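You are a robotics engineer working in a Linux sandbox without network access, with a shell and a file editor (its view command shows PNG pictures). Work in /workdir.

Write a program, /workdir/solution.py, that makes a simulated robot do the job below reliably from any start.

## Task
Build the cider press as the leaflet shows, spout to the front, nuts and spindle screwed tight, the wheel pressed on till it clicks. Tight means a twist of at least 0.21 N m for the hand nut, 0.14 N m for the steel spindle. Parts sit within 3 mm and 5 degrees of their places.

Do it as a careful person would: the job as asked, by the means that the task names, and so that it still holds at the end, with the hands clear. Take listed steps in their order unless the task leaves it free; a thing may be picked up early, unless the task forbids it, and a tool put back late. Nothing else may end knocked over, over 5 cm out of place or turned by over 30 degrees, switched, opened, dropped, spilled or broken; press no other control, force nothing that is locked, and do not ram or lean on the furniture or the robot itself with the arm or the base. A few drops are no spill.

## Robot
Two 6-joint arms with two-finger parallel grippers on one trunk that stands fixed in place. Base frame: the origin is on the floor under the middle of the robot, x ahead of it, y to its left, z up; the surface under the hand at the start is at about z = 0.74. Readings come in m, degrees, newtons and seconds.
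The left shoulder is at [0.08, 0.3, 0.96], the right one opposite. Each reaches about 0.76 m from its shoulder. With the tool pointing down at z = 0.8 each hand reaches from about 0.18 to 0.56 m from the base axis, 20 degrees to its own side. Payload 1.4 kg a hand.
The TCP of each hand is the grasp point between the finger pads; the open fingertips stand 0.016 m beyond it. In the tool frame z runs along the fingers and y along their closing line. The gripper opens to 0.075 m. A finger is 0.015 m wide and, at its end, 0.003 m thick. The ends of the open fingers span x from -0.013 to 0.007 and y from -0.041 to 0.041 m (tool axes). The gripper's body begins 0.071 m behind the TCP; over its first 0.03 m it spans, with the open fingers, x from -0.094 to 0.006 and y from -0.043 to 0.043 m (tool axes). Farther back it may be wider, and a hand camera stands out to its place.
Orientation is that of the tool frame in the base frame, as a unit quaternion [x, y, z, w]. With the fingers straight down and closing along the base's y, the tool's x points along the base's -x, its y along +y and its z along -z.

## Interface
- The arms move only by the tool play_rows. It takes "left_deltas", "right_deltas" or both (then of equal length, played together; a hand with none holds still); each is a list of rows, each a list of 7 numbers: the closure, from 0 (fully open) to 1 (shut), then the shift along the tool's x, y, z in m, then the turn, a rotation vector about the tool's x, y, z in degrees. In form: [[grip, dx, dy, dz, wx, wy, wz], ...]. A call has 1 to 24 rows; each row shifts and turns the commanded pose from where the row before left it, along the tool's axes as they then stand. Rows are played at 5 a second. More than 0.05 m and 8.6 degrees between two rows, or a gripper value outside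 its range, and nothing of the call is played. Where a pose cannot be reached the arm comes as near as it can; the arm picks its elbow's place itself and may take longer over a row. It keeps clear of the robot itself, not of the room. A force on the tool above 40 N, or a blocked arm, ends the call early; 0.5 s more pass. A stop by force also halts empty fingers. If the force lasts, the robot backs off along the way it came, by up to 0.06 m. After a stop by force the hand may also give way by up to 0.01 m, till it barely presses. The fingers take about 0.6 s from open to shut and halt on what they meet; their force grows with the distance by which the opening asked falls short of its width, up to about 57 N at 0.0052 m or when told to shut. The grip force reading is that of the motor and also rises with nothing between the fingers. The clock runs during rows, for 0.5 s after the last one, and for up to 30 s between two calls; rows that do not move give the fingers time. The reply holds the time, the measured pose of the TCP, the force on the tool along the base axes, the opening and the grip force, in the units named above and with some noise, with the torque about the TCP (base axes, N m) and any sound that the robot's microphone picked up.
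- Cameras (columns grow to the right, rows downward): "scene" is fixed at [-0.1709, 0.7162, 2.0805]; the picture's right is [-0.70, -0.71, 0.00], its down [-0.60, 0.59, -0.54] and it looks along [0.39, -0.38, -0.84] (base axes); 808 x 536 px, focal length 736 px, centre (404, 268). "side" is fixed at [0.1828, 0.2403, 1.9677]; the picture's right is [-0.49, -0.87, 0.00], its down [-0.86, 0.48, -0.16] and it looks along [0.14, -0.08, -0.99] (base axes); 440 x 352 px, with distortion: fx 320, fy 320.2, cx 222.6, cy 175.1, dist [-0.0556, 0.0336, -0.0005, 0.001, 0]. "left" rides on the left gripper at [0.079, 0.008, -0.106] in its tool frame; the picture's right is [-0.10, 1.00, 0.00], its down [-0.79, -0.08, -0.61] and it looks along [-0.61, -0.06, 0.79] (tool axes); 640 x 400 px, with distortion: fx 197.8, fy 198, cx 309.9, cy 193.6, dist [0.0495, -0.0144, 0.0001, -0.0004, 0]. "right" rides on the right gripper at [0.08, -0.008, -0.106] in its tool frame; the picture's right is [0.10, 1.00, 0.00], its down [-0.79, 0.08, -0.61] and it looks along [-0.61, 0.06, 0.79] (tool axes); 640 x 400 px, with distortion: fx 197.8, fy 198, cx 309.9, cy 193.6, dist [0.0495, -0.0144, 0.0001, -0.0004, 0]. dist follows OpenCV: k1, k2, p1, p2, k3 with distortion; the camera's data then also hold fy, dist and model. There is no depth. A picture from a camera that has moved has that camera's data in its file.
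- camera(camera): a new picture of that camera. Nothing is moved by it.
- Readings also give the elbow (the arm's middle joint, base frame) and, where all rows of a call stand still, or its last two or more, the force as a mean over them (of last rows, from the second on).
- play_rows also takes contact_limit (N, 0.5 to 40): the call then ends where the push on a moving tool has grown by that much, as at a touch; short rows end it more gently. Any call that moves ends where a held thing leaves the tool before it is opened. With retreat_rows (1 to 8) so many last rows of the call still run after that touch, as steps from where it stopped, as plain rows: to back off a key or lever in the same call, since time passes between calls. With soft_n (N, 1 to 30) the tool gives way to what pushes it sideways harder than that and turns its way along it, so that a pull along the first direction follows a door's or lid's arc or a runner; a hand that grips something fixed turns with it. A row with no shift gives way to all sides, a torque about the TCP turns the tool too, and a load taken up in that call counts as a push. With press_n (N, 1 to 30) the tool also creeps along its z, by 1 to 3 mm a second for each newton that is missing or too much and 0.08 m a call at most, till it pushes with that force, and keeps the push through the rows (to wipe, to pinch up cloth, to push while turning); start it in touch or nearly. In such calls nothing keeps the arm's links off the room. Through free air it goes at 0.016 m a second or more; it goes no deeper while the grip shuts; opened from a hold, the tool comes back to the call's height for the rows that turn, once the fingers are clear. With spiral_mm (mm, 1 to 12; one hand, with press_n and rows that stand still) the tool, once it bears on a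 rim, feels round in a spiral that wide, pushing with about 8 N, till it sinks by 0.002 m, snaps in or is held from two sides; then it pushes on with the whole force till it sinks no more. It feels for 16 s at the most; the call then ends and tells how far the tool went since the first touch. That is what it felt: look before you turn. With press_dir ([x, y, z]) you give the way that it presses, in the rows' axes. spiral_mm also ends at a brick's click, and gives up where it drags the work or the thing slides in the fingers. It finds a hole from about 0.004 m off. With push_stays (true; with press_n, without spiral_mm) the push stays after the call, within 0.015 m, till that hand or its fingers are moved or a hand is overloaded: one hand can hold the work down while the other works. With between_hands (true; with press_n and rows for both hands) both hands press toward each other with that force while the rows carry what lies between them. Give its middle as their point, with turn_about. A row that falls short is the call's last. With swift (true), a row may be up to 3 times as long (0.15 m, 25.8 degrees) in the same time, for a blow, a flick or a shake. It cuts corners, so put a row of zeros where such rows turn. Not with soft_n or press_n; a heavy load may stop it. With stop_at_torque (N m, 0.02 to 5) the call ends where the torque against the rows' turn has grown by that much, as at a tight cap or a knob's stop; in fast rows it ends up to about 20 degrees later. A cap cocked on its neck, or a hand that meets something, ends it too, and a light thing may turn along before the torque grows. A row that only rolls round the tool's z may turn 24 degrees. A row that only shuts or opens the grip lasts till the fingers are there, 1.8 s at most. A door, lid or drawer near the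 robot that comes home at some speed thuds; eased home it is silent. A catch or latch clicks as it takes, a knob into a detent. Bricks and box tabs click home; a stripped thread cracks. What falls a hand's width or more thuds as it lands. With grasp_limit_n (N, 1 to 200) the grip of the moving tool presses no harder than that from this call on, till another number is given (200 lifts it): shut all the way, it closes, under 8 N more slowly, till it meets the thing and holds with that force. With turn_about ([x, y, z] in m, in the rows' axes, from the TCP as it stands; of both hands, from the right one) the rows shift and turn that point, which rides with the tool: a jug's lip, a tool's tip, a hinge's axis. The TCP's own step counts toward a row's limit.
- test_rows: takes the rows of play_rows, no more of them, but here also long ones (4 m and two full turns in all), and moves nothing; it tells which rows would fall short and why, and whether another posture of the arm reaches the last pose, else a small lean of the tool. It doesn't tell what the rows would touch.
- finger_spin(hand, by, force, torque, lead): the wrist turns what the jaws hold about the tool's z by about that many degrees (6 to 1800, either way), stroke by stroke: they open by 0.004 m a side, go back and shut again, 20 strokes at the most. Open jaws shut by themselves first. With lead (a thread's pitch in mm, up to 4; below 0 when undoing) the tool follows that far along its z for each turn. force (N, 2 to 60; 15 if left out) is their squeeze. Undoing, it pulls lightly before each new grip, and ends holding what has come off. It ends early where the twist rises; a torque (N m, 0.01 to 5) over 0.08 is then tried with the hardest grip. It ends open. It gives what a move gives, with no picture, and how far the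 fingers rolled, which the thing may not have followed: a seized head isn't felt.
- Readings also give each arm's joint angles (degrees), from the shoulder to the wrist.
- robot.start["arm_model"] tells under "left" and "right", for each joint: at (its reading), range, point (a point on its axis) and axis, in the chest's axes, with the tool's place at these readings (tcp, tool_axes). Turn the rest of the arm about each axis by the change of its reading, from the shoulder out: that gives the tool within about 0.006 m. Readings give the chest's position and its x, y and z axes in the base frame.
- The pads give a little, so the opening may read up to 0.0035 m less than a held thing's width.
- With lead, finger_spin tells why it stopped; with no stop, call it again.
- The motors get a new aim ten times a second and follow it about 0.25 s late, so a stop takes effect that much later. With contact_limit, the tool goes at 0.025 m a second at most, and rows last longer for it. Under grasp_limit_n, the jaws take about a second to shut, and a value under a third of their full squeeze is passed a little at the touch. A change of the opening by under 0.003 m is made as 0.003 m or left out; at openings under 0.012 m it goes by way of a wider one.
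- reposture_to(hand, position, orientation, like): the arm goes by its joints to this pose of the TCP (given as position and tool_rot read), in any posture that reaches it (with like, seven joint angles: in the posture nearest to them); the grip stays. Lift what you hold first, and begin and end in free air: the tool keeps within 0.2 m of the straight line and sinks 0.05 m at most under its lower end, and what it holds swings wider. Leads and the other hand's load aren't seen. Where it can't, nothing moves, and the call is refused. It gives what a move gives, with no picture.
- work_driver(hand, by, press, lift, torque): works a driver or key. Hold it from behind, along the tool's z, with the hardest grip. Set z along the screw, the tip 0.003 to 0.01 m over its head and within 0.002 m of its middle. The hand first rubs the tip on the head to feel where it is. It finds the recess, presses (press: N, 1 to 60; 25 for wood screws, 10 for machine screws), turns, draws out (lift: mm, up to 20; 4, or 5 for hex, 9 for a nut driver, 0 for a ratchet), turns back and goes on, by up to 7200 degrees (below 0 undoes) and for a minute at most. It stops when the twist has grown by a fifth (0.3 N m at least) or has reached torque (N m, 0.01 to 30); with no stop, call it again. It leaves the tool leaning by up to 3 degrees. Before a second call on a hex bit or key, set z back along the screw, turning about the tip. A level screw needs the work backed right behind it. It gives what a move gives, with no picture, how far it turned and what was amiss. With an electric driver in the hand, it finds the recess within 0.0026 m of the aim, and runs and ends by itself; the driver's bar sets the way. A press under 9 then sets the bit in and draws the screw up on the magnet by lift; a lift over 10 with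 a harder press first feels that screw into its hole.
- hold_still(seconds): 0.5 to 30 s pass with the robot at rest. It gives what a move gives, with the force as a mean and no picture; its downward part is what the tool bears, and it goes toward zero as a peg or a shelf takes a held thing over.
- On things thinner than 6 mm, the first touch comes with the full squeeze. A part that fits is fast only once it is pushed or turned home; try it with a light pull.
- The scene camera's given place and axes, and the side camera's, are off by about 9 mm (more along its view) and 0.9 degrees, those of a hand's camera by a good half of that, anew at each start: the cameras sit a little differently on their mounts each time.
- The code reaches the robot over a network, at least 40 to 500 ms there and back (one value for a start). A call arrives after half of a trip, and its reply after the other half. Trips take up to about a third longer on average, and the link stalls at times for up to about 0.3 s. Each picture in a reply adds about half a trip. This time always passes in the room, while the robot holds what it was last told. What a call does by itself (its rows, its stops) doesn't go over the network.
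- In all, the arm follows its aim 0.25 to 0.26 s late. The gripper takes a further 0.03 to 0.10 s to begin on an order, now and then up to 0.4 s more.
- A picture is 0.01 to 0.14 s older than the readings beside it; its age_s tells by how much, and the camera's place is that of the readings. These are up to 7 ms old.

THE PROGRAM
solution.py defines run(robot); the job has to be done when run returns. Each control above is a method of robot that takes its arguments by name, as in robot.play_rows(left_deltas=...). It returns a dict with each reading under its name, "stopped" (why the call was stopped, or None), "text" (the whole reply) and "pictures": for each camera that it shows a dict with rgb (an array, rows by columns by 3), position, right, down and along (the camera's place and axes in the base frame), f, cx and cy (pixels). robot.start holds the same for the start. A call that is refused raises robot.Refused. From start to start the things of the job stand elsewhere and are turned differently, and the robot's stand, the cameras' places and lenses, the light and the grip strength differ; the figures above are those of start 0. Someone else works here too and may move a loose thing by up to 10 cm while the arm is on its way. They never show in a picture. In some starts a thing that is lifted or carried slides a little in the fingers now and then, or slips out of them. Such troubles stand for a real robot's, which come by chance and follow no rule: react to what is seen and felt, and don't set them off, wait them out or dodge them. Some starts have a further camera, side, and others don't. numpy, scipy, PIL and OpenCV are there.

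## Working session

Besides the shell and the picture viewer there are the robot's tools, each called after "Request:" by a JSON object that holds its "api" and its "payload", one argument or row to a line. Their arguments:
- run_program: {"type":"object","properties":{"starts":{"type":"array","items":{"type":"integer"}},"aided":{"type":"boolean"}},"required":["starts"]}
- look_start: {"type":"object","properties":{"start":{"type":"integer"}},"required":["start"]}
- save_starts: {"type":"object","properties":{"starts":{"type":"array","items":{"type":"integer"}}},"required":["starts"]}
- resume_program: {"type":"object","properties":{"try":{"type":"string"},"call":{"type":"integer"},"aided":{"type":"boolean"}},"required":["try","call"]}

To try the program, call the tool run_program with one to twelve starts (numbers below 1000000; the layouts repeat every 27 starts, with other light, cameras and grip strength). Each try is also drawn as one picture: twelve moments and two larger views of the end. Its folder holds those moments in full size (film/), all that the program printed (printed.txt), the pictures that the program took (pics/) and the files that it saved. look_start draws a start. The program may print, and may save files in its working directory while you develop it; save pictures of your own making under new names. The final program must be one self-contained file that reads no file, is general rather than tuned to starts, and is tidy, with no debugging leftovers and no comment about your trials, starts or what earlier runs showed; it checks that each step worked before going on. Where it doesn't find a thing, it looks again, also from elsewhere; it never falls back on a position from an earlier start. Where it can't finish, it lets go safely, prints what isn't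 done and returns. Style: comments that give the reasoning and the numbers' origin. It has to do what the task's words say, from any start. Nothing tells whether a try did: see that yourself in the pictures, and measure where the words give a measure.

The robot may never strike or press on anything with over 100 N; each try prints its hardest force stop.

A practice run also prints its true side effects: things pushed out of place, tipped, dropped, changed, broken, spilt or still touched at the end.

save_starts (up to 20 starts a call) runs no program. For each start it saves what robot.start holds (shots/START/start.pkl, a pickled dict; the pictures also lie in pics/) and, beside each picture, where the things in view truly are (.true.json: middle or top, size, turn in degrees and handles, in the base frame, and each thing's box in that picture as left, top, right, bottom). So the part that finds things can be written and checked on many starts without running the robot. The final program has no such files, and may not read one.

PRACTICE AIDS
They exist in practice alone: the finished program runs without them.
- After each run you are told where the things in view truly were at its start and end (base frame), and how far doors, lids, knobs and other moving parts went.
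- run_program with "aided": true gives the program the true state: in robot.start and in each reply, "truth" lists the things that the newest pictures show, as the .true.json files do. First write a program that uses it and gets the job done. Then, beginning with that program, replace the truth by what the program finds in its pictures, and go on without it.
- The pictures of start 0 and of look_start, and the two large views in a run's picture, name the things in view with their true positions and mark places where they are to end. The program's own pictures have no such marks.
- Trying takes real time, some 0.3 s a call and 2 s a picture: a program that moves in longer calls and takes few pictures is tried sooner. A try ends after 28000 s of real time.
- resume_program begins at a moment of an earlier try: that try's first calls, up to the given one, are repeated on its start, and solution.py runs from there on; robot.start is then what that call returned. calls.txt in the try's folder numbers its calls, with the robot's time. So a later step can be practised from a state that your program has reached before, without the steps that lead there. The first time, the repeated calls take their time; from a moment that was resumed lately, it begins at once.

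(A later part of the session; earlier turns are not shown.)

```bash
cd /workdir/dev; cat src/30_parts.py src/60_world.py; cat devrun.py
```

```text
# --------------------------------------------------------------------------------------
# The parts.  Sizes are in mm, fitted to the parts' edges in close pictures.  A part's frame
# lies in the middle of its underside, with z up as it sits in the press.
# --------------------------------------------------------------------------------------


class Grip:
    """Two opposite faces to hold a part by: their middle, the closing line (its y), width and free gap.

    The fingertips reach `past` that middle.  A grip `in_passing` only serves to hand the part on.
    """

    def __init__(self, middle, axes, width, gap=7, cost=0.0, past=7.5, in_passing=False):
        self.pose, self.depth = shift(*np.array(middle) * MM) @ axes, (FINGER[0, 0] - past) * MM
        self.width, self.opening, self.cost, self.in_passing = width * MM, (width + 2 * gap) * MM, cost, in_passing


class Kind:
    """What is known of a kind of part.

    `turns` is how many times in a full turn it looks alike.  `rests` are the poses in which it lies on
    the table at first, the usual one foremost, and `falls` those in which it may land.  `mass` is in kg, weighed in the hand.
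    """

    def __init__(self, name, solids, turns, grips=(), rests=(np.eye(4),), falls=(), mass=0.0, rise=25):
        self.name, self.shape, self.turns, self.grips, self.mass = name, Shape(solids), turns, grips, mass
        self.rise = rise * MM
        self.alike = turn_z(np.arange(turns) * 360 / turns)
        self.rests, self.falls = ([moved(pose, -UP * apply(pose, self.shape.corners)[:, 2].min()) for pose in poses]
                                  for poses in (rests, falls))


ROUND = 24
PLATE, PLATE_TOP, ROD_Y, SHOULDER_Z, ROD_TOP = (112, 148), 22, 122, 165.5, 204.8
PAN_FLOOR, BOSS_TOP, SLOT_FLOOR, RING_TOP, STAVE_TOP, RAM_TOP, BEAM_TOP = 3.6, 12, 4, 20, 100, 115.6, 22
ACROSS_X, ACROSS_Y, ACROSS_Z = turn_z(90), np.eye(4), turn_x(90)


def base_solids():
    solids = board(*PLATE, PLATE_TOP, 2)
    for side in (1, -1):
        solids += rod(8, PLATE_TOP, SHOULDER_Z, STEEL, shift(0, side * ROD_Y))
        solids += turned([(3.6, SHOULDER_Z), (3.6, ROD_TOP - 1.4), (2.4, ROD_TOP)], STEEL, shift(0, side * ROD_Y), 12)
        solids += turned([(5, PLATE_TOP), (5, 34.7), (2.9, 38.1)], BLACK, shift(-104.5, side * 19.5), 12)
        for x in (73, -73):
            solids += turned([(7, PLATE_TOP), (7, 25.7), (4.2, 31)], BLACK, shift(x, side * 73), 12)
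    return solids


def ring_solids():
    inner, slot_in, slot_out, outer = 50.5, 54.8, 66, 70.4
    solids = []
    for low, high, top in ((inner, slot_in, RING_TOP), (slot_in, slot_out, SLOT_FLOOR), (slot_out, outer, RING_TOP)):
        solids += wall([(low, high, 0), (low, high, top)], BLACK)
    end = np.array([[slot_in, 20.3], [slot_out, 20.3], polygon(8, slot_out)[0]])
    between = np.vstack([end, (end[1::-1] * [1, -1]) @ turn_z(45)[:2, :2].T])
    return solids + [solid(between, SLOT_FLOOR, RING_TOP, BLACK, turn_z(45 * k))[0] for k in range(8)]


def stave_solids(at=np.eye(4)):
    levels = ((17.5, 2.5, 0), (20, 5, 2.5), (20, 5, 93.5), (20, 3.5, STAVE_TOP))
    return stack([(oblong(-x, x, -y, y), z) for x, y, z in levels], WOOD, at)


def rack_with(slots, turns):
    return Kind("rack of staves", RACK.shape.solids + [stave_solids(slot)[0] for slot in slots], turns)


def beam_solids():
    solids = solid(oblong(-138, 138, -16, 16), 0, BEAM_TOP, RED)
    for x, radius in ((-ROD_Y, 4), (0, 5.9), (ROD_Y, 4)):
        solids += rod(radius, -0.05, BEAM_TOP + 0.05, BLACK, shift(x), 12)
    return solids


def wheel_solids():
    solids = hoop(35, 44, 9, RED, 24) + turned([(13, 0), (13, 22.6), (12.3, 23.3)], RED)
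    return solids + [solid(oblong(10, 36, -3.8, 3.8), 1, 7.2, RED, turn_z(60 * k))[0] for k in range(6)]


BASE = Kind("base", base_solids(), 1)
RACK = Kind("rack", solid(oblong(-112, 112, -46, 46), 0, 29.5, WOOD), 2)
CUP = Kind("cup", rod(28.2, 0, 7, WOOD) + rod(14, 7, 49, WOOD) + rod(8, 48.5, 49.1, HIDDEN), ROUND)
BOWL = Kind("bowl", hoop(92.3, 94.8, 23, STEEL, 48) + rod(92.7, 0, PAN_FLOOR, STEEL, sides=24)
            + stack([(polygon(8, r), z) for r, z in ((49.6, PAN_FLOOR), (49.6, 8), (47.3, BOSS_TOP))], STEEL), 8)
SPOUT = Kind("spout", [solid(oblong(-127.7, -94, *across), *upward, STEEL)[0] for across, upward in
                       (((-12.8, 12.8), (0, 3)), ((-12.8, -10.3), (3, 13)), ((10.3, 12.8), (3, 13)))], 1,
             [Grip((-122, 0, 7), ACROSS_Y, 25.6, 5, past=6)])
PAN = Kind("pan", BOWL.shape.solids + SPOUT.shape.solids, 1, mass=0.24,
           grips=[Grip(apply(turn_z(a), (93.6, 0, 16)), turn_z(a + 90), 2.2, 8) for a in range(-150, 151, 15)])
# In the pan the ring is held higher up, where the inner finger stays over the pan's boss.
RING = Kind("ring", ring_solids(), 8, falls=[turn_x(180)], mass=0.12,
            grips=[Grip((60.4, 0, 16), ACROSS_X, 20, 5), Grip((60.4, 0, 18), ACROSS_X, 20, 5, cost=3, past=4.5)])
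# A stave that goes in beside others is held so high up that the fingers pass over them.
STAVE = Kind("stave", stave_solids(), 2, rests=[turn_x(90)], mass=0.025, rise=32,
             grips=[Grip((0, 0, z), ACROSS_Y, 10, cost=cost) for z, cost in ((86, 0), (93, 0.8), (55, 1))]
             + [Grip((0, 0, 88), ACROSS_X, 40, 3.5, cost=1), Grip((0, 0, 55), ACROSS_X, 40, 3.5, cost=2),
                Grip((0, 0, 96), ACROSS_X, 40, 3, cost=2, past=4.5), Grip((0, 0, 99), ACROSS_X, 40, 3, cost=3.5, past=3.5)])
RACK_SLOTS = [shift(x, y, 8) for x in (-81, -27, 27, 81) for y in (-25, 25)]
FULL_RACK = rack_with(RACK_SLOTS, 2)
HOOP = Kind("hoop", wall([(50.4, 71.6, 0), (50.4, 71.6, 15.8), (52.1, 69.9, 17.5)], RED), 8,
            [Grip((61, 0, 12), ACROSS_X, 21.2)], mass=0.12)
RAM = Kind("ram", rod(48.5, 0, 14.8, WOOD, sides=32) + rod(14, 14.8, 107.5, WOOD) + rod(14.2, 107.5, RAM_TOP, STEEL), ROUND,
           [Grip((0, 0, 102), ACROSS_Y, 28, 8)], falls=[turn_y(108.8)], mass=0.12)
BEAM = Kind("beam", beam_solids(), 2, falls=[turn_x(90)], mass=0.39,
            grips=[Grip((x, 0, 12.5), ACROSS_Y, 32, cost=abs(x) / 50) for x in (0, -30, 30)]
            + [Grip((x, 0, 11), ACROSS_Z, 22, 5, cost=abs(x) / 50) for x in (-18, 18, -45, 45)])
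NUT = Kind("nut", rod(9.3, 0, 5.8, BLACK) + solid(polygon(8, 14.8), 5.8, 18.4, BLACK), 8,
           [Grip((0, 0, 13.5), ACROSS_X, 29.6, 8)], falls=[turn_y(90), turn_y(180)], mass=0.025)
SPINDLE = Kind("spindle", turned([(4.3, 0), (5.7, 1.5), (5.7, 50)], STEEL, sides=12) + solid(polygon(6, 13), 50, 64.5, STEEL)
               + rod(4.2, 64.5, 78.3, STEEL, sides=12), 6,
               [Grip((0, 0, 57), ACROSS_X, 26, 9), Grip((0, 0, 57), ACROSS_Y, 30, 6, cost=0.5)]
               + [Grip((0, 0, 40), turn_z(a), 11.4, 5, cost=1.0, past=4.5) for a in (0, 15, 30, 45)],
               turn_y(np.array([-81, -56])), mass=0.11)
WHEEL = Kind("wheel", wheel_solids(), 6, falls=[turn_y(156), turn_y(180)], mass=0.13,
             grips=[Grip((0, 0, 19), turn_z(a), 26) for a in (0, 15, 30, 45)]
             + [Grip(apply(turn_z(30), (39.5, 0, 7)), turn_z(120), 9, 4, cost=1, past=4, in_passing=True)])
# --------------------------------------------------------------------------------------
# What is believed about arms and things: one Kalman filter, fed with the edges in pictures.
# --------------------------------------------------------------------------------------

# How far a thing's pose may be off, as a step along and about upright axes through its middle.
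SEEN_FROM_AFAR = (0.005, 0.005, 0.0001, 0.05, 0.05, 5)
ROLLING = (0.005, 0.005, 0.003, 8, 8, 8)
NUDGED = (0.002, 0.002, 0, 0, 0, 1.5)
SET_DOWN = (0.002, 0.002, 0.0001, 0.05, 0.05, 3)
CREEP = np.array([0.0004, 0.0004, 0, 0, 0, 0.2])
ASKEW = (0.002, 0.002, 0.003, 2, 2, 2)
SEATED = (0.0006, 0.0006, 0.0004, 0.5, 0.5, 0.8)
# The same in the tool's axes, once gripped and from one look to the next.  The pads keep a part square to
# the closing line, but it can slide and swing between them.
GRIPPED = np.array([0.001, 0.0003, 0.001, 0.6, 2.5, 0.6])
SLIDE = np.array([0.001, 0.0001, 0.001, 0.15, 2.5, 0.15])
# The same in its own axes for a stave that leans in a slot, and for the pan, whose turn only its spout tells.
LEANING = np.array([0.0003, 0.0003, 0, 3, 1, 0.5])
SPUN = np.array([0, 0, 0, 0, 0, 4])
# What a single picture gets wrong about any shape, however many edge points it has.
FIT_ERROR = np.diag(np.array([0.00015, 0.00015, 0.00015, 0.08, 0.08, 0.08]) ** 2)


def spread_of(pose):
    """How far off a thing may be that was found at this pose.  One that does not lie flat may lean in any way."""
    return SEEN_FROM_AFAR if abs(pose[2, 2]) > 0.99 else ROLLING


class Thing:
    """A thing with its pose, which is given in the tool's axes while an arm holds it."""

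    def __init__(self, kind, slot):
        self.kind, self.slot, self.pose, self.holder, self.on = kind, slot, None, None, None
        self.seated, self.lost, self.fallen = False, False, False
        # Its pose, and what it sat on, when it was last picked up.
        self.origin = None
        # How many points of its outline the last picture should show, and the share that it did show.
        self.points, self.match = 0, 0.0
        # In how many pictures running it should have been plain to see, and was not.
        self.misses = 0
        # The share that bears its pose out.  Steel on the grey table shows the fewest edges.
        self.least = 0.35 if kind.shape.stuff[0] == STEEL else 0.45

    def place(self):
        return self.pose if self.holder is None else self.holder.tool() @ self.pose

    def middle(self):
        return apply(self.place(), self.kind.shape.middle)

    def confirmed(self):
        return self.points > 0 and self.match > self.least

    def carrier(self):
        """What is moved when this thing is: a stave in the rack goes with the rack."""
        return self.on if self.on is not None and self.on.kind is RACK else self


class Shot:
    """A hand camera's picture with the robot as it stood."""

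    def __init__(self, arm, other):
        # A move of either arm brings the readings of both.
        newest = max(arm.reply, other.reply, key=lambda reply: reply["t"])
        for each in (arm, other):
            if each.reply is not newest:
                each.note(newest)
        self.arm, self.joints, self.width = arm, arm.joints, round(arm.width / MM)
        self.picture = Picture(arm.robot.camera(camera=arm.hand)["pictures"][arm.hand])
        self.other = other.outline()

    def aim(self):
        """Bring the picture's pose up to date with the calibration.  Returns the robot as a scene."""
        self.picture.pose = self.arm.camera(self.joints)
        return [(hand_shape(self.width), self.arm.tool(self.joints))] + self.other


class World:
    def __init__(self, arms):
        self.arms, self.things, self.rng = arms, [], np.random.default_rng(0)
        self.slots = dict(zip(arms, np.arange(2 * len(ERROR_SPREAD)).reshape(2, -1)))
        self.cov = np.diag(np.tile(ERROR_SPREAD, 2) ** 2)
        self.last_joints = {arm: arm.joints for arm in arms}

    def other(self, arm):
        return self.arms[1 - self.arms.index(arm)]

    def all_of(self, kind):
        return [thing for thing in self.things if thing.kind is kind]

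    def scene(self, without=()):
        return [(thing.kind.shape, thing.place()) for thing in self.things if thing not in without]

    def add(self, kind, pose, spread, on=None):
        self.things.append(Thing(kind, np.arange(6) + len(self.cov)))
        self.cov = np.pad(self.cov, (0, 6))
        self.put(self.things[-1], pose, spread, on=on)
        return self.things[-1]

    def riders(self, thing):
        """All that sits on a thing, and what sits on that."""
        return [rider for each in self.things if each.on is thing for rider in (each, *self.riders(each))]

    def put(self, thing, pose, spread, holder=None, on=None):
        """Start afresh with a thing's pose: lying, held by an arm, or sitting on another thing."""
        carried = {each: inverse(thing.pose) @ each.pose for each in self.things if each.on is thing}
        if thing.holder is not None:
            thing.holder.held = None
        if holder is not None:
            holder.held = thing
        thing.pose, thing.holder, thing.on = pose, holder, on
        carry, source = (np.zeros((6, 6)), thing) if on is None else (carry_step(inverse(pose) @ on.pose), on)
        self.cov[thing.slot] = carry @ self.cov[source.slot]
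        self.cov[:, thing.slot] = self.cov[:, source.slot] @ carry.T
        for each in carried:
            each.on = None
        self.loosen(thing, spread)
        for each, relative in carried.items() if thing.kind is RACK else ():
            self.put(each, pose @ relative, SEATED, on=thing)

    def loosen(self, thing, spread):
        """Allow for a thing having moved: a held one about the TCP, a lying one about its middle, with its riders."""
        about, all_moved = np.eye(4) if thing.holder is not None else shift(*thing.middle()), [thing, *self.riders(thing)]
        carry = np.vstack([carry_step(inverse(each.pose) @ about) * spread for each in all_moved])
        slots = np.concatenate([each.slot for each in all_moved])
        self.cov[np.ix_(slots, slots)] += carry @ carry.T

    def loosen_about_foot(self, thing, spread):
        """The same by a step in the thing's own axes."""
        self.cov[thing.slot, thing.slot] += spread ** 2

    def tie(self, thing, on, off, spread):
        """Take in that a thing sits on another, within `spread` of a place from which it seems to be `off`."""
        tie = np.zeros((6, len(self.cov)))
        tie[:, thing.slot], tie[:, on.slot] = np.eye(6), -carry_step(inverse(thing.pose) @ on.pose)
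        gain = self.cov @ tie.T @ np.linalg.inv(tie @ self.cov @ tie.T + np.diag(spread) ** 2)
        self._change(-gain @ off)
        self.cov -= gain @ tie @ self.cov

    def anchor(self, thing):
        """From now on measure all places from this fixed thing, since a common error of all does no harm."""
        tie = self.cov[:, thing.slot]
        self.cov -= tie @ np.linalg.solve(tie[thing.slot] + np.diag(np.repeat([1e-9, 1e-4], 3)), tie.T)

    def _forget(self, arm, errors, kept):
        slot = self.slots[arm][errors]
        arm.errors[errors] *= kept
        self.cov[slot] *= np.reshape(kept, (-1, 1))
        self.cov[:, slot] *= kept
        self.cov[slot, slot] += (1 - kept ** 2) * ERROR_SPREAD[errors] ** 2

    def _wander(self, arm, joints):
        """The unexplained rest of an arm's error is forgotten over about 15 degrees of travel, its play sooner."""
        turns = np.abs(joints - self.last_joints[arm])
        kept = np.exp(-(size(turns) + 0.3) / 15)
        self._forget(arm, WANDER, kept)
        self._forget(arm, LOOSE, 0.9 * kept * np.exp(-turns / 1.5))
        self.last_joints[arm] = joints

    def _drift(self, arm, place, joints):
        """How each error of an arm moves its tool or camera, as steps in the base frame."""
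        nudges = np.vstack([0 * ERROR_SPREAD, np.diag(ERROR_SPREAD * 0.01)])
        poses = place(np.tile(joints, (len(nudges), 1)), arm.errors + nudges)
        drift = np.zeros((6, len(self.cov)))
        drift[:, self.slots[arm]] = to_step(poses[1:] @ inverse(poses[0])).T / (ERROR_SPREAD * 0.01)
        return drift

    def _ties(self, shot):
        """For each thing, and last for the fingers: how the filter's numbers move it against the camera."""
        camera = self._drift(shot.arm, shot.arm.camera, shot.joints)
        tools = {arm: self._drift(arm, arm.tool, shot.joints if arm is shot.arm else arm.joints) for arm in self.arms}
        ties = []
        for thing in self.things:
            ties.append(carry_step(inverse(thing.place())) @ (tools.get(thing.holder, 0) - camera))
            ties[-1][:, thing.slot] += np.eye(6)
        return ties + [carry_step(inverse(shot.arm.tool(shot.joints))) @ (tools[shot.arm] - camera)]

    def _change(self, change):
        for arm in self.arms:
            arm.errors = arm.errors + change[self.slots[arm]]
        for thing in self.things:
            thing.pose = thing.pose @ from_step(change[thing.slot])

    def steer(self, shot, base):
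        """Match the base's plate by its colour while an arm is still too far off for edges.

        Poses are drawn from what the filter allows, then again and again from round the best of them.
        Returns whether wood was found within the plate's outline and none beside it.
        """
        picture, robot = shot.picture, shot.aim()
        picture.balance(robot)
        wood = (2 * picture.likeness(WOOD) - 1) * picture.uncovered(robot)
        view, points, signs = inverse(picture.pose) @ base.pose, [], []
        for inward in (-25, -12, -4, 4, 12, 40):
            corners = oblong(inward - PLATE[0], PLATE[0] - inward, inward - PLATE[1], PLATE[1] - inward) * MM
            for one, other in zip(corners, np.roll(corners, 1, 0)):
                # A side that faces the camera ends at the table, the others at the plate's top.
                height = PLATE_TOP * MM * ((inverse(view)[:2, 3] - one) @ (one + other) < 0)
                points += [(*point, height) for point in np.linspace(one, other, 8, endpoint=False)]
                signs += [np.sign(inward)] * 8
        tie = self._ties(shot)[self.things.index(base)]
        allowed = tie @ self.cov @ tie.T
        best = self.rng.multivariate_normal(np.zeros(6), allowed, 100)
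        for _ in range(12):
            steps = self.rng.multivariate_normal(best.mean(0), 1.7 * np.cov(best.T), 1000)
            pixels = picture.pixels(apply(view @ from_step(steps), points))
            shown = picture.sample(pixels, wood) * picture.inside(pixels) * signs
            score = shown.mean(1) - 0.004 * (steps @ np.linalg.inv(allowed) * steps).sum(1)
            best = steps[np.argsort(-score)[:80]]
        if score.max() < 0.55:
            return False
        rough = 2 * np.cov(best.T) + np.diag(np.array([0.001, 0.001, 0.001, 0.3, 0.3, 0.3]) ** 2)
        self._change(self.cov @ tie.T @ np.linalg.solve(allowed + rough, best.mean(0)))
        return True

    def _match(self, shot, index, tie, wider=1):
        allowed = wider ** 2 * (1.5 * tie @ self.cov @ tie.T + 4 * FIT_ERROR)
        return Match(shot.picture, self.scene() + shot.aim(), index, allowed, self.rng)

    def _match_again(self, shot, index, tie, match):
        """Search wider where a poor match may have a plain cause, and keep what is found only if it is clearly better.

        The base cannot move, so the arm has; a held part may have slid in the fingers; a stave may lean in its slot.
        """
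        thing, before, loose = self.things[index], self.cov, self.slots[shot.arm][WANDER.start:]
        for wider in (3, 8) if thing.holder is not None else (3,) * (thing.kind in (BASE, STAVE)):
            self.cov = before.copy()
            if thing.holder is not None:
                self.loosen(thing, wider * SLIDE)
            elif thing.kind is STAVE:
                self.loosen_about_foot(thing, LEANING)
            again = self._match(shot, index, tie, wider if thing.kind is BASE else 1)
            # A half hidden stave is easily mixed up with its neighbours, so each direction has to be borne out.
            plain = thing.holder is None or thing.kind is not STAVE or (again.share > 0.78 and again.support.min() > 0.55)
            if plain and again.points > 20 and again.share > max(match.share + 0.15, thing.least + 0.25):
                self.cov[loose, loose] += 4 * ERROR_SPREAD[WANDER.start:] ** 2 * (thing.kind is BASE)
                return again
        self.cov = before
        return match

    def _fit_error(self, shot, thing):
        """What a picture gets wrong about a thing.

        Only its size tells the distance of a thing that rides with the camera.  Blur makes that a few tenths of a
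        millimetre wrong, and alike in every picture, so it counts as ten times that.
        """
        sight = np.r_[thing.kind.shape.middle - apply(inverse(thing.place()), shot.picture.pose[:3, 3]), 0, 0, 0]
        return FIT_ERROR + np.outer(sight, sight) * (0.003 / thing.kind.shape.radius) ** 2 * (thing.holder is shot.arm)

    def _correct(self, tie, match, error):
        gain = match.gain(self.cov, tie, error)
        self._change(gain @ match.pull)
        self.cov -= gain @ match.firm @ tie @ self.cov
        self.cov = (self.cov + self.cov.T) / 2

    def absorb(self, shot):
        """Correct arms and things by a picture, the plainest first.  What it does not bear out is left as it is."""
        arm, other = shot.arm, self.other(shot.arm)
        self._wander(arm, shot.joints)
        self._wander(other, other.joints)
        shot.picture.balance(self.scene() + shot.aim())
        ties = self._ties(shot)
        fingers = self._match(shot, len(self.things), ties[-1])
        if fingers.share > 0.6:
            self._correct(ties[-1], fingers, 9 * FIT_ERROR)
        sizes = [thing.kind.shape.radius / size(thing.middle() - shot.picture.pose[:3, 3]) for thing in self.things]
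        for index in sorted(range(len(sizes)), key=lambda k: -sizes[k] * self.things[k].least ** 6):
            thing = self.things[index]
            if sizes[index] < 0.05:
                thing.points = 0
                continue
            match = self._match(shot, index, ties[index])
            if match.points > (30 if thing.holder is None else 20) and match.share < 0.8:
                match = self._match_again(shot, index, ties[index], match)
            # Its own hand sees a stave edge on, often behind another whose edges fit half of its own.
            thing.points, thing.match = match.points, match.share - 0.2 * (thing.kind is STAVE and thing.holder is arm)
            if thing.confirmed():
                self._correct(ties[index], match, self._fit_error(shot, thing))
                thing.misses = 0
            elif match.points > 50 and match.share < 0.3:
                thing.misses += 1
        shot.aim()

    def look(self, arm):
        shot = Shot(arm, self.other(arm))
        self.absorb(shot)
        return shot
"""Development harness: counts calls, saves states for offline replay and for resume_program."""
import sys,time,pickle,copyreg,os,glob,traceback
sys.path.insert(0,'/workdir');sys.path.insert(0,'/workdir/dev')
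import numpy as np,cv2
np.set_printoptions(precision=2,suppress=True,linewidth=200)
import sol
from sol import *
Thing.on=None
def wrap(angle,period=360.0): return (angle+period/2)%period-period/2
KINDS={k.name:k for k in vars(sol).values() if isinstance(k,Kind)}
def kind_named(n): return KINDS[n]
copyreg.pickle(Kind,lambda k:(kind_named,(k.name,)))
_si=Shape.__init__
Shape.__init__=lambda s,solids:_si(s,[(c if c.ndim==3 else c.reshape(2,-1,3),a,b) for c,a,b in solids])
copyreg.pickle(Shape,lambda s:(Shape,(s.solids,)))
class Proxy:
    def __init__(s,robot): s.robot=robot;s.n=0;s.start=robot.start;s.Refused=robot.Refused;s.truth={};s.t=0;s.wait=0;s.last=None
    def __getattr__(s,name):
        if name.startswith('__'): raise AttributeError(name)
        def call(**kw):
            t=time.time();s.n+=1;r=getattr(s.robot,name)(**kw);s.wait+=time.time()-t;s.t=r.get('t',s.t)
            if name=='camera': s.last=r
            if r.get('heard') or r.get('stopped'): print('!! call',s.n,name,'heard',r.get('heard'),'stopped',r.get('stopped'))
            return r
        return call
    def __reduce__(s): return (int,(s.n,))
def save(obj,name):
    with open(name,'wb') as f: pickle.dump(obj,f)
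def strip(arm_list):
    for a in arm_list: a.reply={k:v for k,v in a.reply.items() if k!='pictures'}
VERBOSE=[1]
_absorb=World.absorb
def absorb(self,shot,*a,**k):
    rb=shot.arm.robot
    if isinstance(rb,Proxy):
        if not hasattr(shot,'n'): shot.n=rb.n;shot.truth=(rb.last or {}).get('truth')
        strip(self.arms);os.makedirs('st',exist_ok=True);rgb=shot.picture.rgb;shot.picture.rgb=None
        if not os.path.exists('st/%04d.pkl'%shot.n): save((self,shot),'st/%04d.pkl'%shot.n)
        shot.picture.rgb=rgb
    t=time.process_time();cam=shot.arm.camera(shot.joints);r=_absorb(self,shot,*a,**k)
    if VERBOSE[0]:
        d=to_step(inverse(cam)@shot.picture.pose)
        print('  #%s %s cam %.1fmm %.2f° (%.1fs)'%(getattr(shot,'n','?'),shot.arm.hand[0],size(d[:3])*1e3,size(d[3:]),time.process_time()-t),' '.join('%s%s%d/%d'%(x.kind.name[:3],'*' if x.holder else '',x.match*100,x.points) for x in self.things if x.points>7 and (VERBOSE[0]>1 or x.holder or not x.confirmed() or x.kind is BASE)))
    return r
World.absorb=absorb
_shot=Shot.__init__
def shot_init(self,arm,other):
    _shot(self,arm,other)
    if isinstance(arm.robot,Proxy): self.n=arm.robot.n;self.truth=(arm.robot.last or {}).get('truth')
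Shot.__init__=shot_init
def rundir(run): return sorted(glob.glob(f'/workdir/runs/{run}')or glob.glob(f'/workdir/runs/{run}*'))[-1] if not run.startswith('/') else run
def picfile(run,n):
    run=rundir(run)
    fs=sorted((f for f in glob.glob(f'{run}/pics/*.png') if not os.path.basename(f).startswith('000')),key=lambda f:int(os.path.basename(f).split('_')[0]))
    cs=[int(l.split()[0]) for l in open(f'{run}/calls.txt') if l.split()[-1]=='camera']
    st=[int(os.path.basename(f)[:4]) for f in sorted(glob.glob(f'{run}/st/*.pkl'))]
    if n not in cs or st[-1]!=cs[-1]: cs=st
    return fs[cs.index(n)-len(cs)]
def load(run,n):
    """(world, shot) as they were before picture n was absorbed"""
    run=rundir(run)
    w,s=pickle.load(open(f'{run}/st/%04d.pkl'%n,'rb'))
    w.rng=getattr(w,'rng',np.random.default_rng(0));upgrade(w)
    s.picture.rgb=cv2.imread(picfile(run,n))[...,::-1].copy();s.picture.gains=np.ones(3,np.float32)
    return w,s
def draw(w,shot,scale=2,crop=None,extra=(),gamma=.8):
    pic=shot.picture;scene=w.scene()+list(extra);n=len(scene);scene+=shot.aim()
    rgb=pic.rgb*pic.gains;im=np.clip((rgb[...,::-1]/np.percentile(rgb,90))**gamma*220,0,255).astype(np.uint8);im=cv2.resize(im,None,fx=scale,fy=scale,interpolation=cv2.INTER_CUBIC)
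    for k in range(n+1):
        e=Edges(pic,scene,k)
        for (u,v),su in zip((e.pixels+.5)*scale-.5,e.sure):
            cv2.circle(im,(int(round(u*8)),int(round(v*8))),5,(0,255,0) if su else (255,255,0),-1,cv2.LINE_AA,3)
    if crop is not None: im=im[int(crop[1]*scale):int(crop[3]*scale),int(crop[0]*scale):int(crop[2]*scale)]
    return im
def show(run,ns,scale=1.5,crop=(60,0,580,260),cols=2,fit=True,out='/workdir/tmp/a.png'):
    from montage import montage
    ims=[]
    for n in ns:
        w,s=load(run,n)
        if fit: w.absorb(s)
        ims.append(draw(w,s,scale,crop))
    cv2.imwrite(out,montage(ims,cols,labels=ns))
import json
def offline_shot(f,arm,other=None):
    d=json.load(open(f[:-4]+'.json'));d['rgb']=cv2.imread(f)[...,::-1]
    s=Shot.__new__(Shot);s.arm=arm;s.picture=Picture(d);s.joints=joints_for(arm.hand,s.picture.pose@inverse(arm.mount));s.width=75;s.other=[] if other is None else other.outline()
    return s
# ---- snapshots for resume_program, and traces
GRIPS={id(g):(k.name,i) for k in KINDS.values() for i,g in enumerate(k.grips)}
def grip_named(k,i): return KINDS[k].grips[min(i,len(KINDS[k].grips)-1)]
copyreg.pickle(Grip,lambda g:(grip_named,GRIPS[id(g)]))
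def snap(b,name):
    rb=b.arms[0].robot;strip(b.arms);os.makedirs('snap',exist_ok=True);save(b,'snap/%s.pkl'%name);print('== snap',name,'call',rb.n,'t',rb.t)
def restore(rb,run,name):
    b=pickle.load(open(rundir(run)+'/snap/%s.pkl'%name,'rb'));rb.n=b.arms[0].robot
    for a in b.arms: a.robot=rb
    upgrade(b.world)
    return b
def upgrade(w):
    for a in w.arms:
        if a.drag.shape[1]==4: a.drag,a.drag_cov=USUAL_DRAG.copy(),DRAG_SPREAD[:,:,None]**2*np.eye(6)
    if len(w.arms[0].errors)==30:
        for a in w.arms:
            a.errors=np.r_[a.errors,np.zeros(6)];w.slots[a]=np.r_[w.slots[a],w.play_slots[a]]
            m=joints_for(a.hand,a.read);a.joints=m-PLAY*np.tanh((a.command-m)/.12)
def mm(step): return '[%s | %s]'%(' '.join('%.1f'%v for v in step[:3]*1e3),' '.join('%.1f'%v for v in step[3:]))
def force(arm):
    r=arm.reply;return np.array(r.get(arm.hand+'_mean force',r[arm.hand+'_force']))
def rel(thing,seat): return to_step(inverse(shift(*seat.pose()[:3,3]))@thing.place()@inverse(moved(seat.pose(),-seat.pose()[:3,3])))
def tell(tag,thing,seat,arm=None):
    arm=arm or thing.holder;print('   ',tag,arm.robot.n,mm(rel(thing,seat)) if seat else '','F',force(arm).round(1),'w%.1f'%(arm.width*1e3),'m%d/%d'%(thing.match*100,thing.points) if thing else '',arm.reply.get('heard',''),arm.reply.get('stopped') or '',flush=True)
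def truth(b,name):
    rb=b.arms[0].robot;return [(np.round(np.array(t['centre'])*1e3).astype(int).tolist(),t.get('yaw')) for t in (rb.last or {}).get('truth',[]) if name in t['name']] or [None]
FOLLOW=[]
_follow=Arm.follow
def follow(self,stops,*a,**k):
    if not isinstance(self.robot,Proxy): return _follow(self,stops,*a,**k)
    j0=self.joints.copy();m0=joints_for(self.hand,self.read);g=np.array(stops[-1]);lead={w:self.aim(g,w)-g+w*k.get('urge',0) for w in (1,-1)};last=g-(np.array(stops[-2]) if len(stops)>1 else j0)
    try: return _follow(self,stops,*a,**k)
    finally:
        FOLLOW.append(dict(n=self.robot.n,hand=self.hand,j0=j0,m0=m0,goal=np.array(stops[-1]),j1=self.joints.copy(),m1=joints_for(self.hand,self.read),lead=lead,a=a,k=k,stops=len(stops),last=last,held=self.held and self.held.kind.name,F=force(self)))
        if len(FOLLOW)%10==0: save(FOLLOW,'follow.pkl')
Arm.follow=follow
Bench.report=lambda b,tag,th,seat,arm=None:tell(tag,th,seat,arm)
if not hasattr(sys.modules['__main__'],'Refused'): sys.modules['__main__'].Refused=type('Refused',(Exception,),{})
```

```bash
cd /workdir; grep -n "t0422" runs/048_start380/log.txt; awk '/snap t0422/{f=1} f{print; n++} n>70{exit}' runs/048_start380/log.txt | cut -c1-200; grep -B25 "snap t0422" runs/048_start380/log.txt | cut -c1-200; ls runs/048_start380/snap
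```

```text
292:== snap t0422 call 422 t 895.9
== snap t0422 call 422 t 895.9
  #434 l cam 1.1mm 0.10° (0.2s) bas98/99
  #438 l cam 0.8mm 0.18° (0.2s) bas96/75
  #442 l cam 0.5mm 0.10° (0.2s) bas95/98 sta38/108
  #445 l cam 0.3mm 0.24° (0.2s) bas99/148
  #449 l cam 0.9mm 0.15° (0.2s) bas98/126 sta35/57
    find stave 0.00 [0.54 0.14 0.82] tilt 90 False 449  F [ 0.7 -0.8 -0.6] w75.1 m35/57  
    find stave 0.00 [0.54 0.14 0.82] tilt 90 False 449  F [ 0.7 -0.8 -0.6] w75.1 m35/57  
  #452 l cam 2.1mm 0.20° (0.2s) bas97/179 sta32/46
    find stave 0.00 [0.54 0.14 0.82] tilt 100 False 455  F [0.2 0.4 0.6] w75.1 m32/46  
    find stave 0.00 [0.54 0.14 0.82] tilt 101 False 455  F [0.2 0.4 0.6] w75.1 m32/46  
  #458 l cam 1.1mm 0.24° (0.2s) bas95/213
  #461 l cam 0.6mm 0.19° (0.2s) bas98/184
  #464 l cam 1.2mm 0.15° (0.2s) bas97/158
  #467 l cam 0.6mm 0.18° (0.2s) bas97/162
  #470 l cam 0.6mm 0.07° (0.1s) bas100/69
  #475 r cam 0.6mm 0.18° (0.2s) bas97/187
  #479 r cam 0.5mm 0.21° (0.2s) bas95/112 sta42/19
  #482 r cam 0.7mm 0.13° (0.2s) bas97/151
  #485 r cam 0.9mm 0.22° (0.2s) bas94/76
  #488 r cam 0.8mm 0.10° (0.2s) bas94/173
    find stave 0.30 [0.54 0.14 0.82] tilt 98 False 488  F [ 0.2 -0.1 -1.6] w75.1 m76/21  
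    find stave 0.00 [0.54 0.14 0.82] tilt 91 False 488  F [ 0.2 -0.1 -1.6] w75.1 m76/21  
While fitting the stave: the stave was not found.
== snap t0488 call 488 t 1034.7
  #498 l cam 0.7mm 0.10° (0.2s) bas100/96
  #502 l cam 0.3mm 0.25° (0.2s) bas98/87 sta31/85
  #505 l cam 0.9mm 0.25° (0.2s) bas98/118 sta40/101
    find stave 0.00 [0.54 0.14 0.82] tilt 90 False 507  F [-0.1 -0.7  0.4] w75.1 m40/101  
    find stave 0.00 [0.54 0.14 0.82] tilt 90 False 507  F [-0.1 -0.7  0.4] w75.1 m40/101  
  #511 l cam 0.7mm 0.31° (0.2s) bas98/213 sta29/44
    find stave 0.00 [0.54 0.14 0.82] tilt 103 False 514  F [0.1 0.8 0.4] w75.1 m29/44  
    find stave 0.00 [0.54 0.14 0.82] tilt 90 False 514  F [0.1 0.8 0.4] w75.1 m29/44  
  #517 l cam 0.5mm 0.25° (0.2s) bas97/195
  #520 l cam 0.5mm 0.13° (0.1s) bas100/41
  #523 l cam 1.1mm 0.14° (0.1s) bas91/93
  #526 l cam 1.4mm 0.24° (0.1s) 
  #529 l cam 0.6mm 0.17° (0.1s) 
  #534 r cam 1.0mm 0.26° (0.2s) bas86/199
  #537 r cam 1.2mm 0.28° (0.1s) bas100/24
  #540 r cam 1.1mm 0.16° (0.1s) bas93/30
  #543 r cam 1.4mm 0.05° (0.1s) 
  #546 r cam 0.9mm 0.26° (0.1s) 
    find stave 0.23 [0.53 0.13 0.82] tilt 90 False 546  F [-0.9 -0.3 -0.4] w75.1 m0/0  
    find stave 0.00 [0.53 0.13 0.82] tilt 92 False 546  F [-0.9 -0.3 -0.4] w75.1 m0/0  
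While fitting the stave: the stave was not found.
== snap t0546 call 546 t 1156.4
  #556 l cam 1.0mm 0.13° (0.2s) bas100/96 sta38/89
  #560 l cam 0.8mm 0.12° (0.2s) bas98/88 sta16/54
  #563 l cam 1.2mm 0.35° (0.2s) bas97/117 sta30/71
    find stave 0.00 [0.54 0.14 0.82] tilt 90 False 563  F [-0.7  0.2 -0.7] w75.1 m30/71  
    find stave 0.00 [0.54 0.14 0.82] tilt 91 False 563  F [-0.7  0.2 -0.7] w75.1 m30/71  
  #566 l cam 1.1mm 0.16° (0.2s) bas98/219 sta20/59
  #569 l cam 0.6mm 0.25° (0.2s) bas99/222
    find stave 0.00 [0.53 0.13 0.82] tilt 99 False 569  F [-0.2 -0.5  1.1] w75.1 m58/43  
    find stave 0.00 [0.53 0.13 0.82] tilt 90 False 569  F [-0.2 -0.5  1.1] w75.1 m58/43  
  #572 l cam 0.4mm 0.13° (0.2s) bas99/132
  #575 l cam 0.7mm 0.09° (0.2s) bas96/129 sta26/15
  #578 l cam 0.8mm 0.11° (0.1s) bas98/125
  #581 l cam 0.9mm 0.09° (0.1s) bas100/41
  #584 l cam 0.3mm 0.06° (0.1s) bas100/25
  #589 r cam 0.6mm 0.12° (0.2s) bas94/178 sta33/42
  #593 r cam 1.1mm 0.10° (0.1s) bas98/162
  #596 r cam 0.6mm 0.15° (0.2s) bas94/153 sta12/8
  #599 r cam 0.4mm 0.10° (0.1s) bas100/50 pan11/9
  #602 r cam 0.7mm 0.09° (0.2s) bas94/189
    find stave 0.00 [0.54 0.13 0.82] tilt 91 False 602  F [ 0.  -0.3 -0.6] w75.1 m70/20  
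    find stave 0.00 [0.54 0.13 0.82] tilt 90 False 602  F [ 0.  -0.3 -0.6] w75.1 m70/20  
While fitting the stave: the stave was not found.
== snap t0602 call 602 t 1270.2
  #612 l cam 0.6mm 0.18° (0.2s) bas98/98
    take stave left grip 0 tilt 42 at [ 0.43 -0.11  0.8 ] None
  #375 l cam 0.4mm 0.06° (0.2s) bas100/8
  #377 l cam 1.8mm 0.35° (0.1s) 
  #380 l cam 0.7mm 0.15° (0.1s) 
  #391 l cam 0.4mm 0.10° (0.2s) bas86/65 sta*78/63
  #394 l cam 0.5mm 0.21° (0.2s) bas92/67 sta*78/63
  #396 l cam 0.3mm 0.07° (0.2s) bas95/64 sta*78/62
    hover 396 [1.0 -0.3 21.6 | 1.3 1.1 0.2] F [ 1.7 -0.5 -0.6] w9.0 m78/62  
    down 397 [-0.9 0.4 16.1 | 1.6 1.7 0.3] F [-0.8  0.1 -0.6] w9.0 m78/62  
    down 398 [-1.1 -1.2 14.9 | 1.4 1.4 0.0] F [-0.9  1.4  2. ] w9.0 m78/62  
    down 399 [-0.2 -0.2 7.2 | 0.4 0.0 -0.0] F [0.8 0.3 0. ] w9.0 m78/62  
  #400 l cam 0.9mm 0.12° (0.2s) bas97/74 sta*63/48
    look 400 [-0.9 1.9 6.7 | 0.4 -0.1 -0.4] F [0.8 0.3 0. ] w9.0 m63/48  
  #403 l cam 0.9mm 0.18° (0.2s) bas100/76
    left 403 [-0.1 1.5 0.6 | 1.3 0.9 0.4] F [-0.1 -0.5 -0.3] w24.1 m96/56  
++ done 7 stave fails 0 at [-39.6 -44.3 29.0 | 0.9 1.0 -44.6] truth None
== snap s07 call 403 t 850.6
-- fit 8 stave call 403 t 850.6
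    direct stave 1.6 403  F [-0.1 -0.5 -0.3] w24.1   
    take stave right grip 0 tilt 48 at [ 0.42 -0.22  0.8 ] None
  #409 r cam 0.6mm 0.12° (0.2s) bas94/153
  #412 r cam 0.8mm 0.17° (0.2s) bas96/158
  #415 r cam 0.3mm 0.11° (0.1s) bas90/159
!! call 421 play_rows heard None stopped stopped in row 18 (right hand): the held thing left the tool; the commanded pose is now the measured one
While fitting the stave: the right arm was stopped: stopped in row 18 (right hand): the held thing left the tool; the commanded pose is now the measured one.
== snap t0422 call 422 t 895.9
s00.pkl
s01.pkl
s02.pkl
s03.pkl
s04.pkl
s05.pkl
s06.pkl
s07.pkl
survey.pkl
t0133.pkl
t0422.pkl
t0488.pkl
t0546.pkl
t0602.pkl
t0662.pkl
t0723.pkl
t0782.pkl
t0842.pkl
t0902.pkl
t0962.pkl
```

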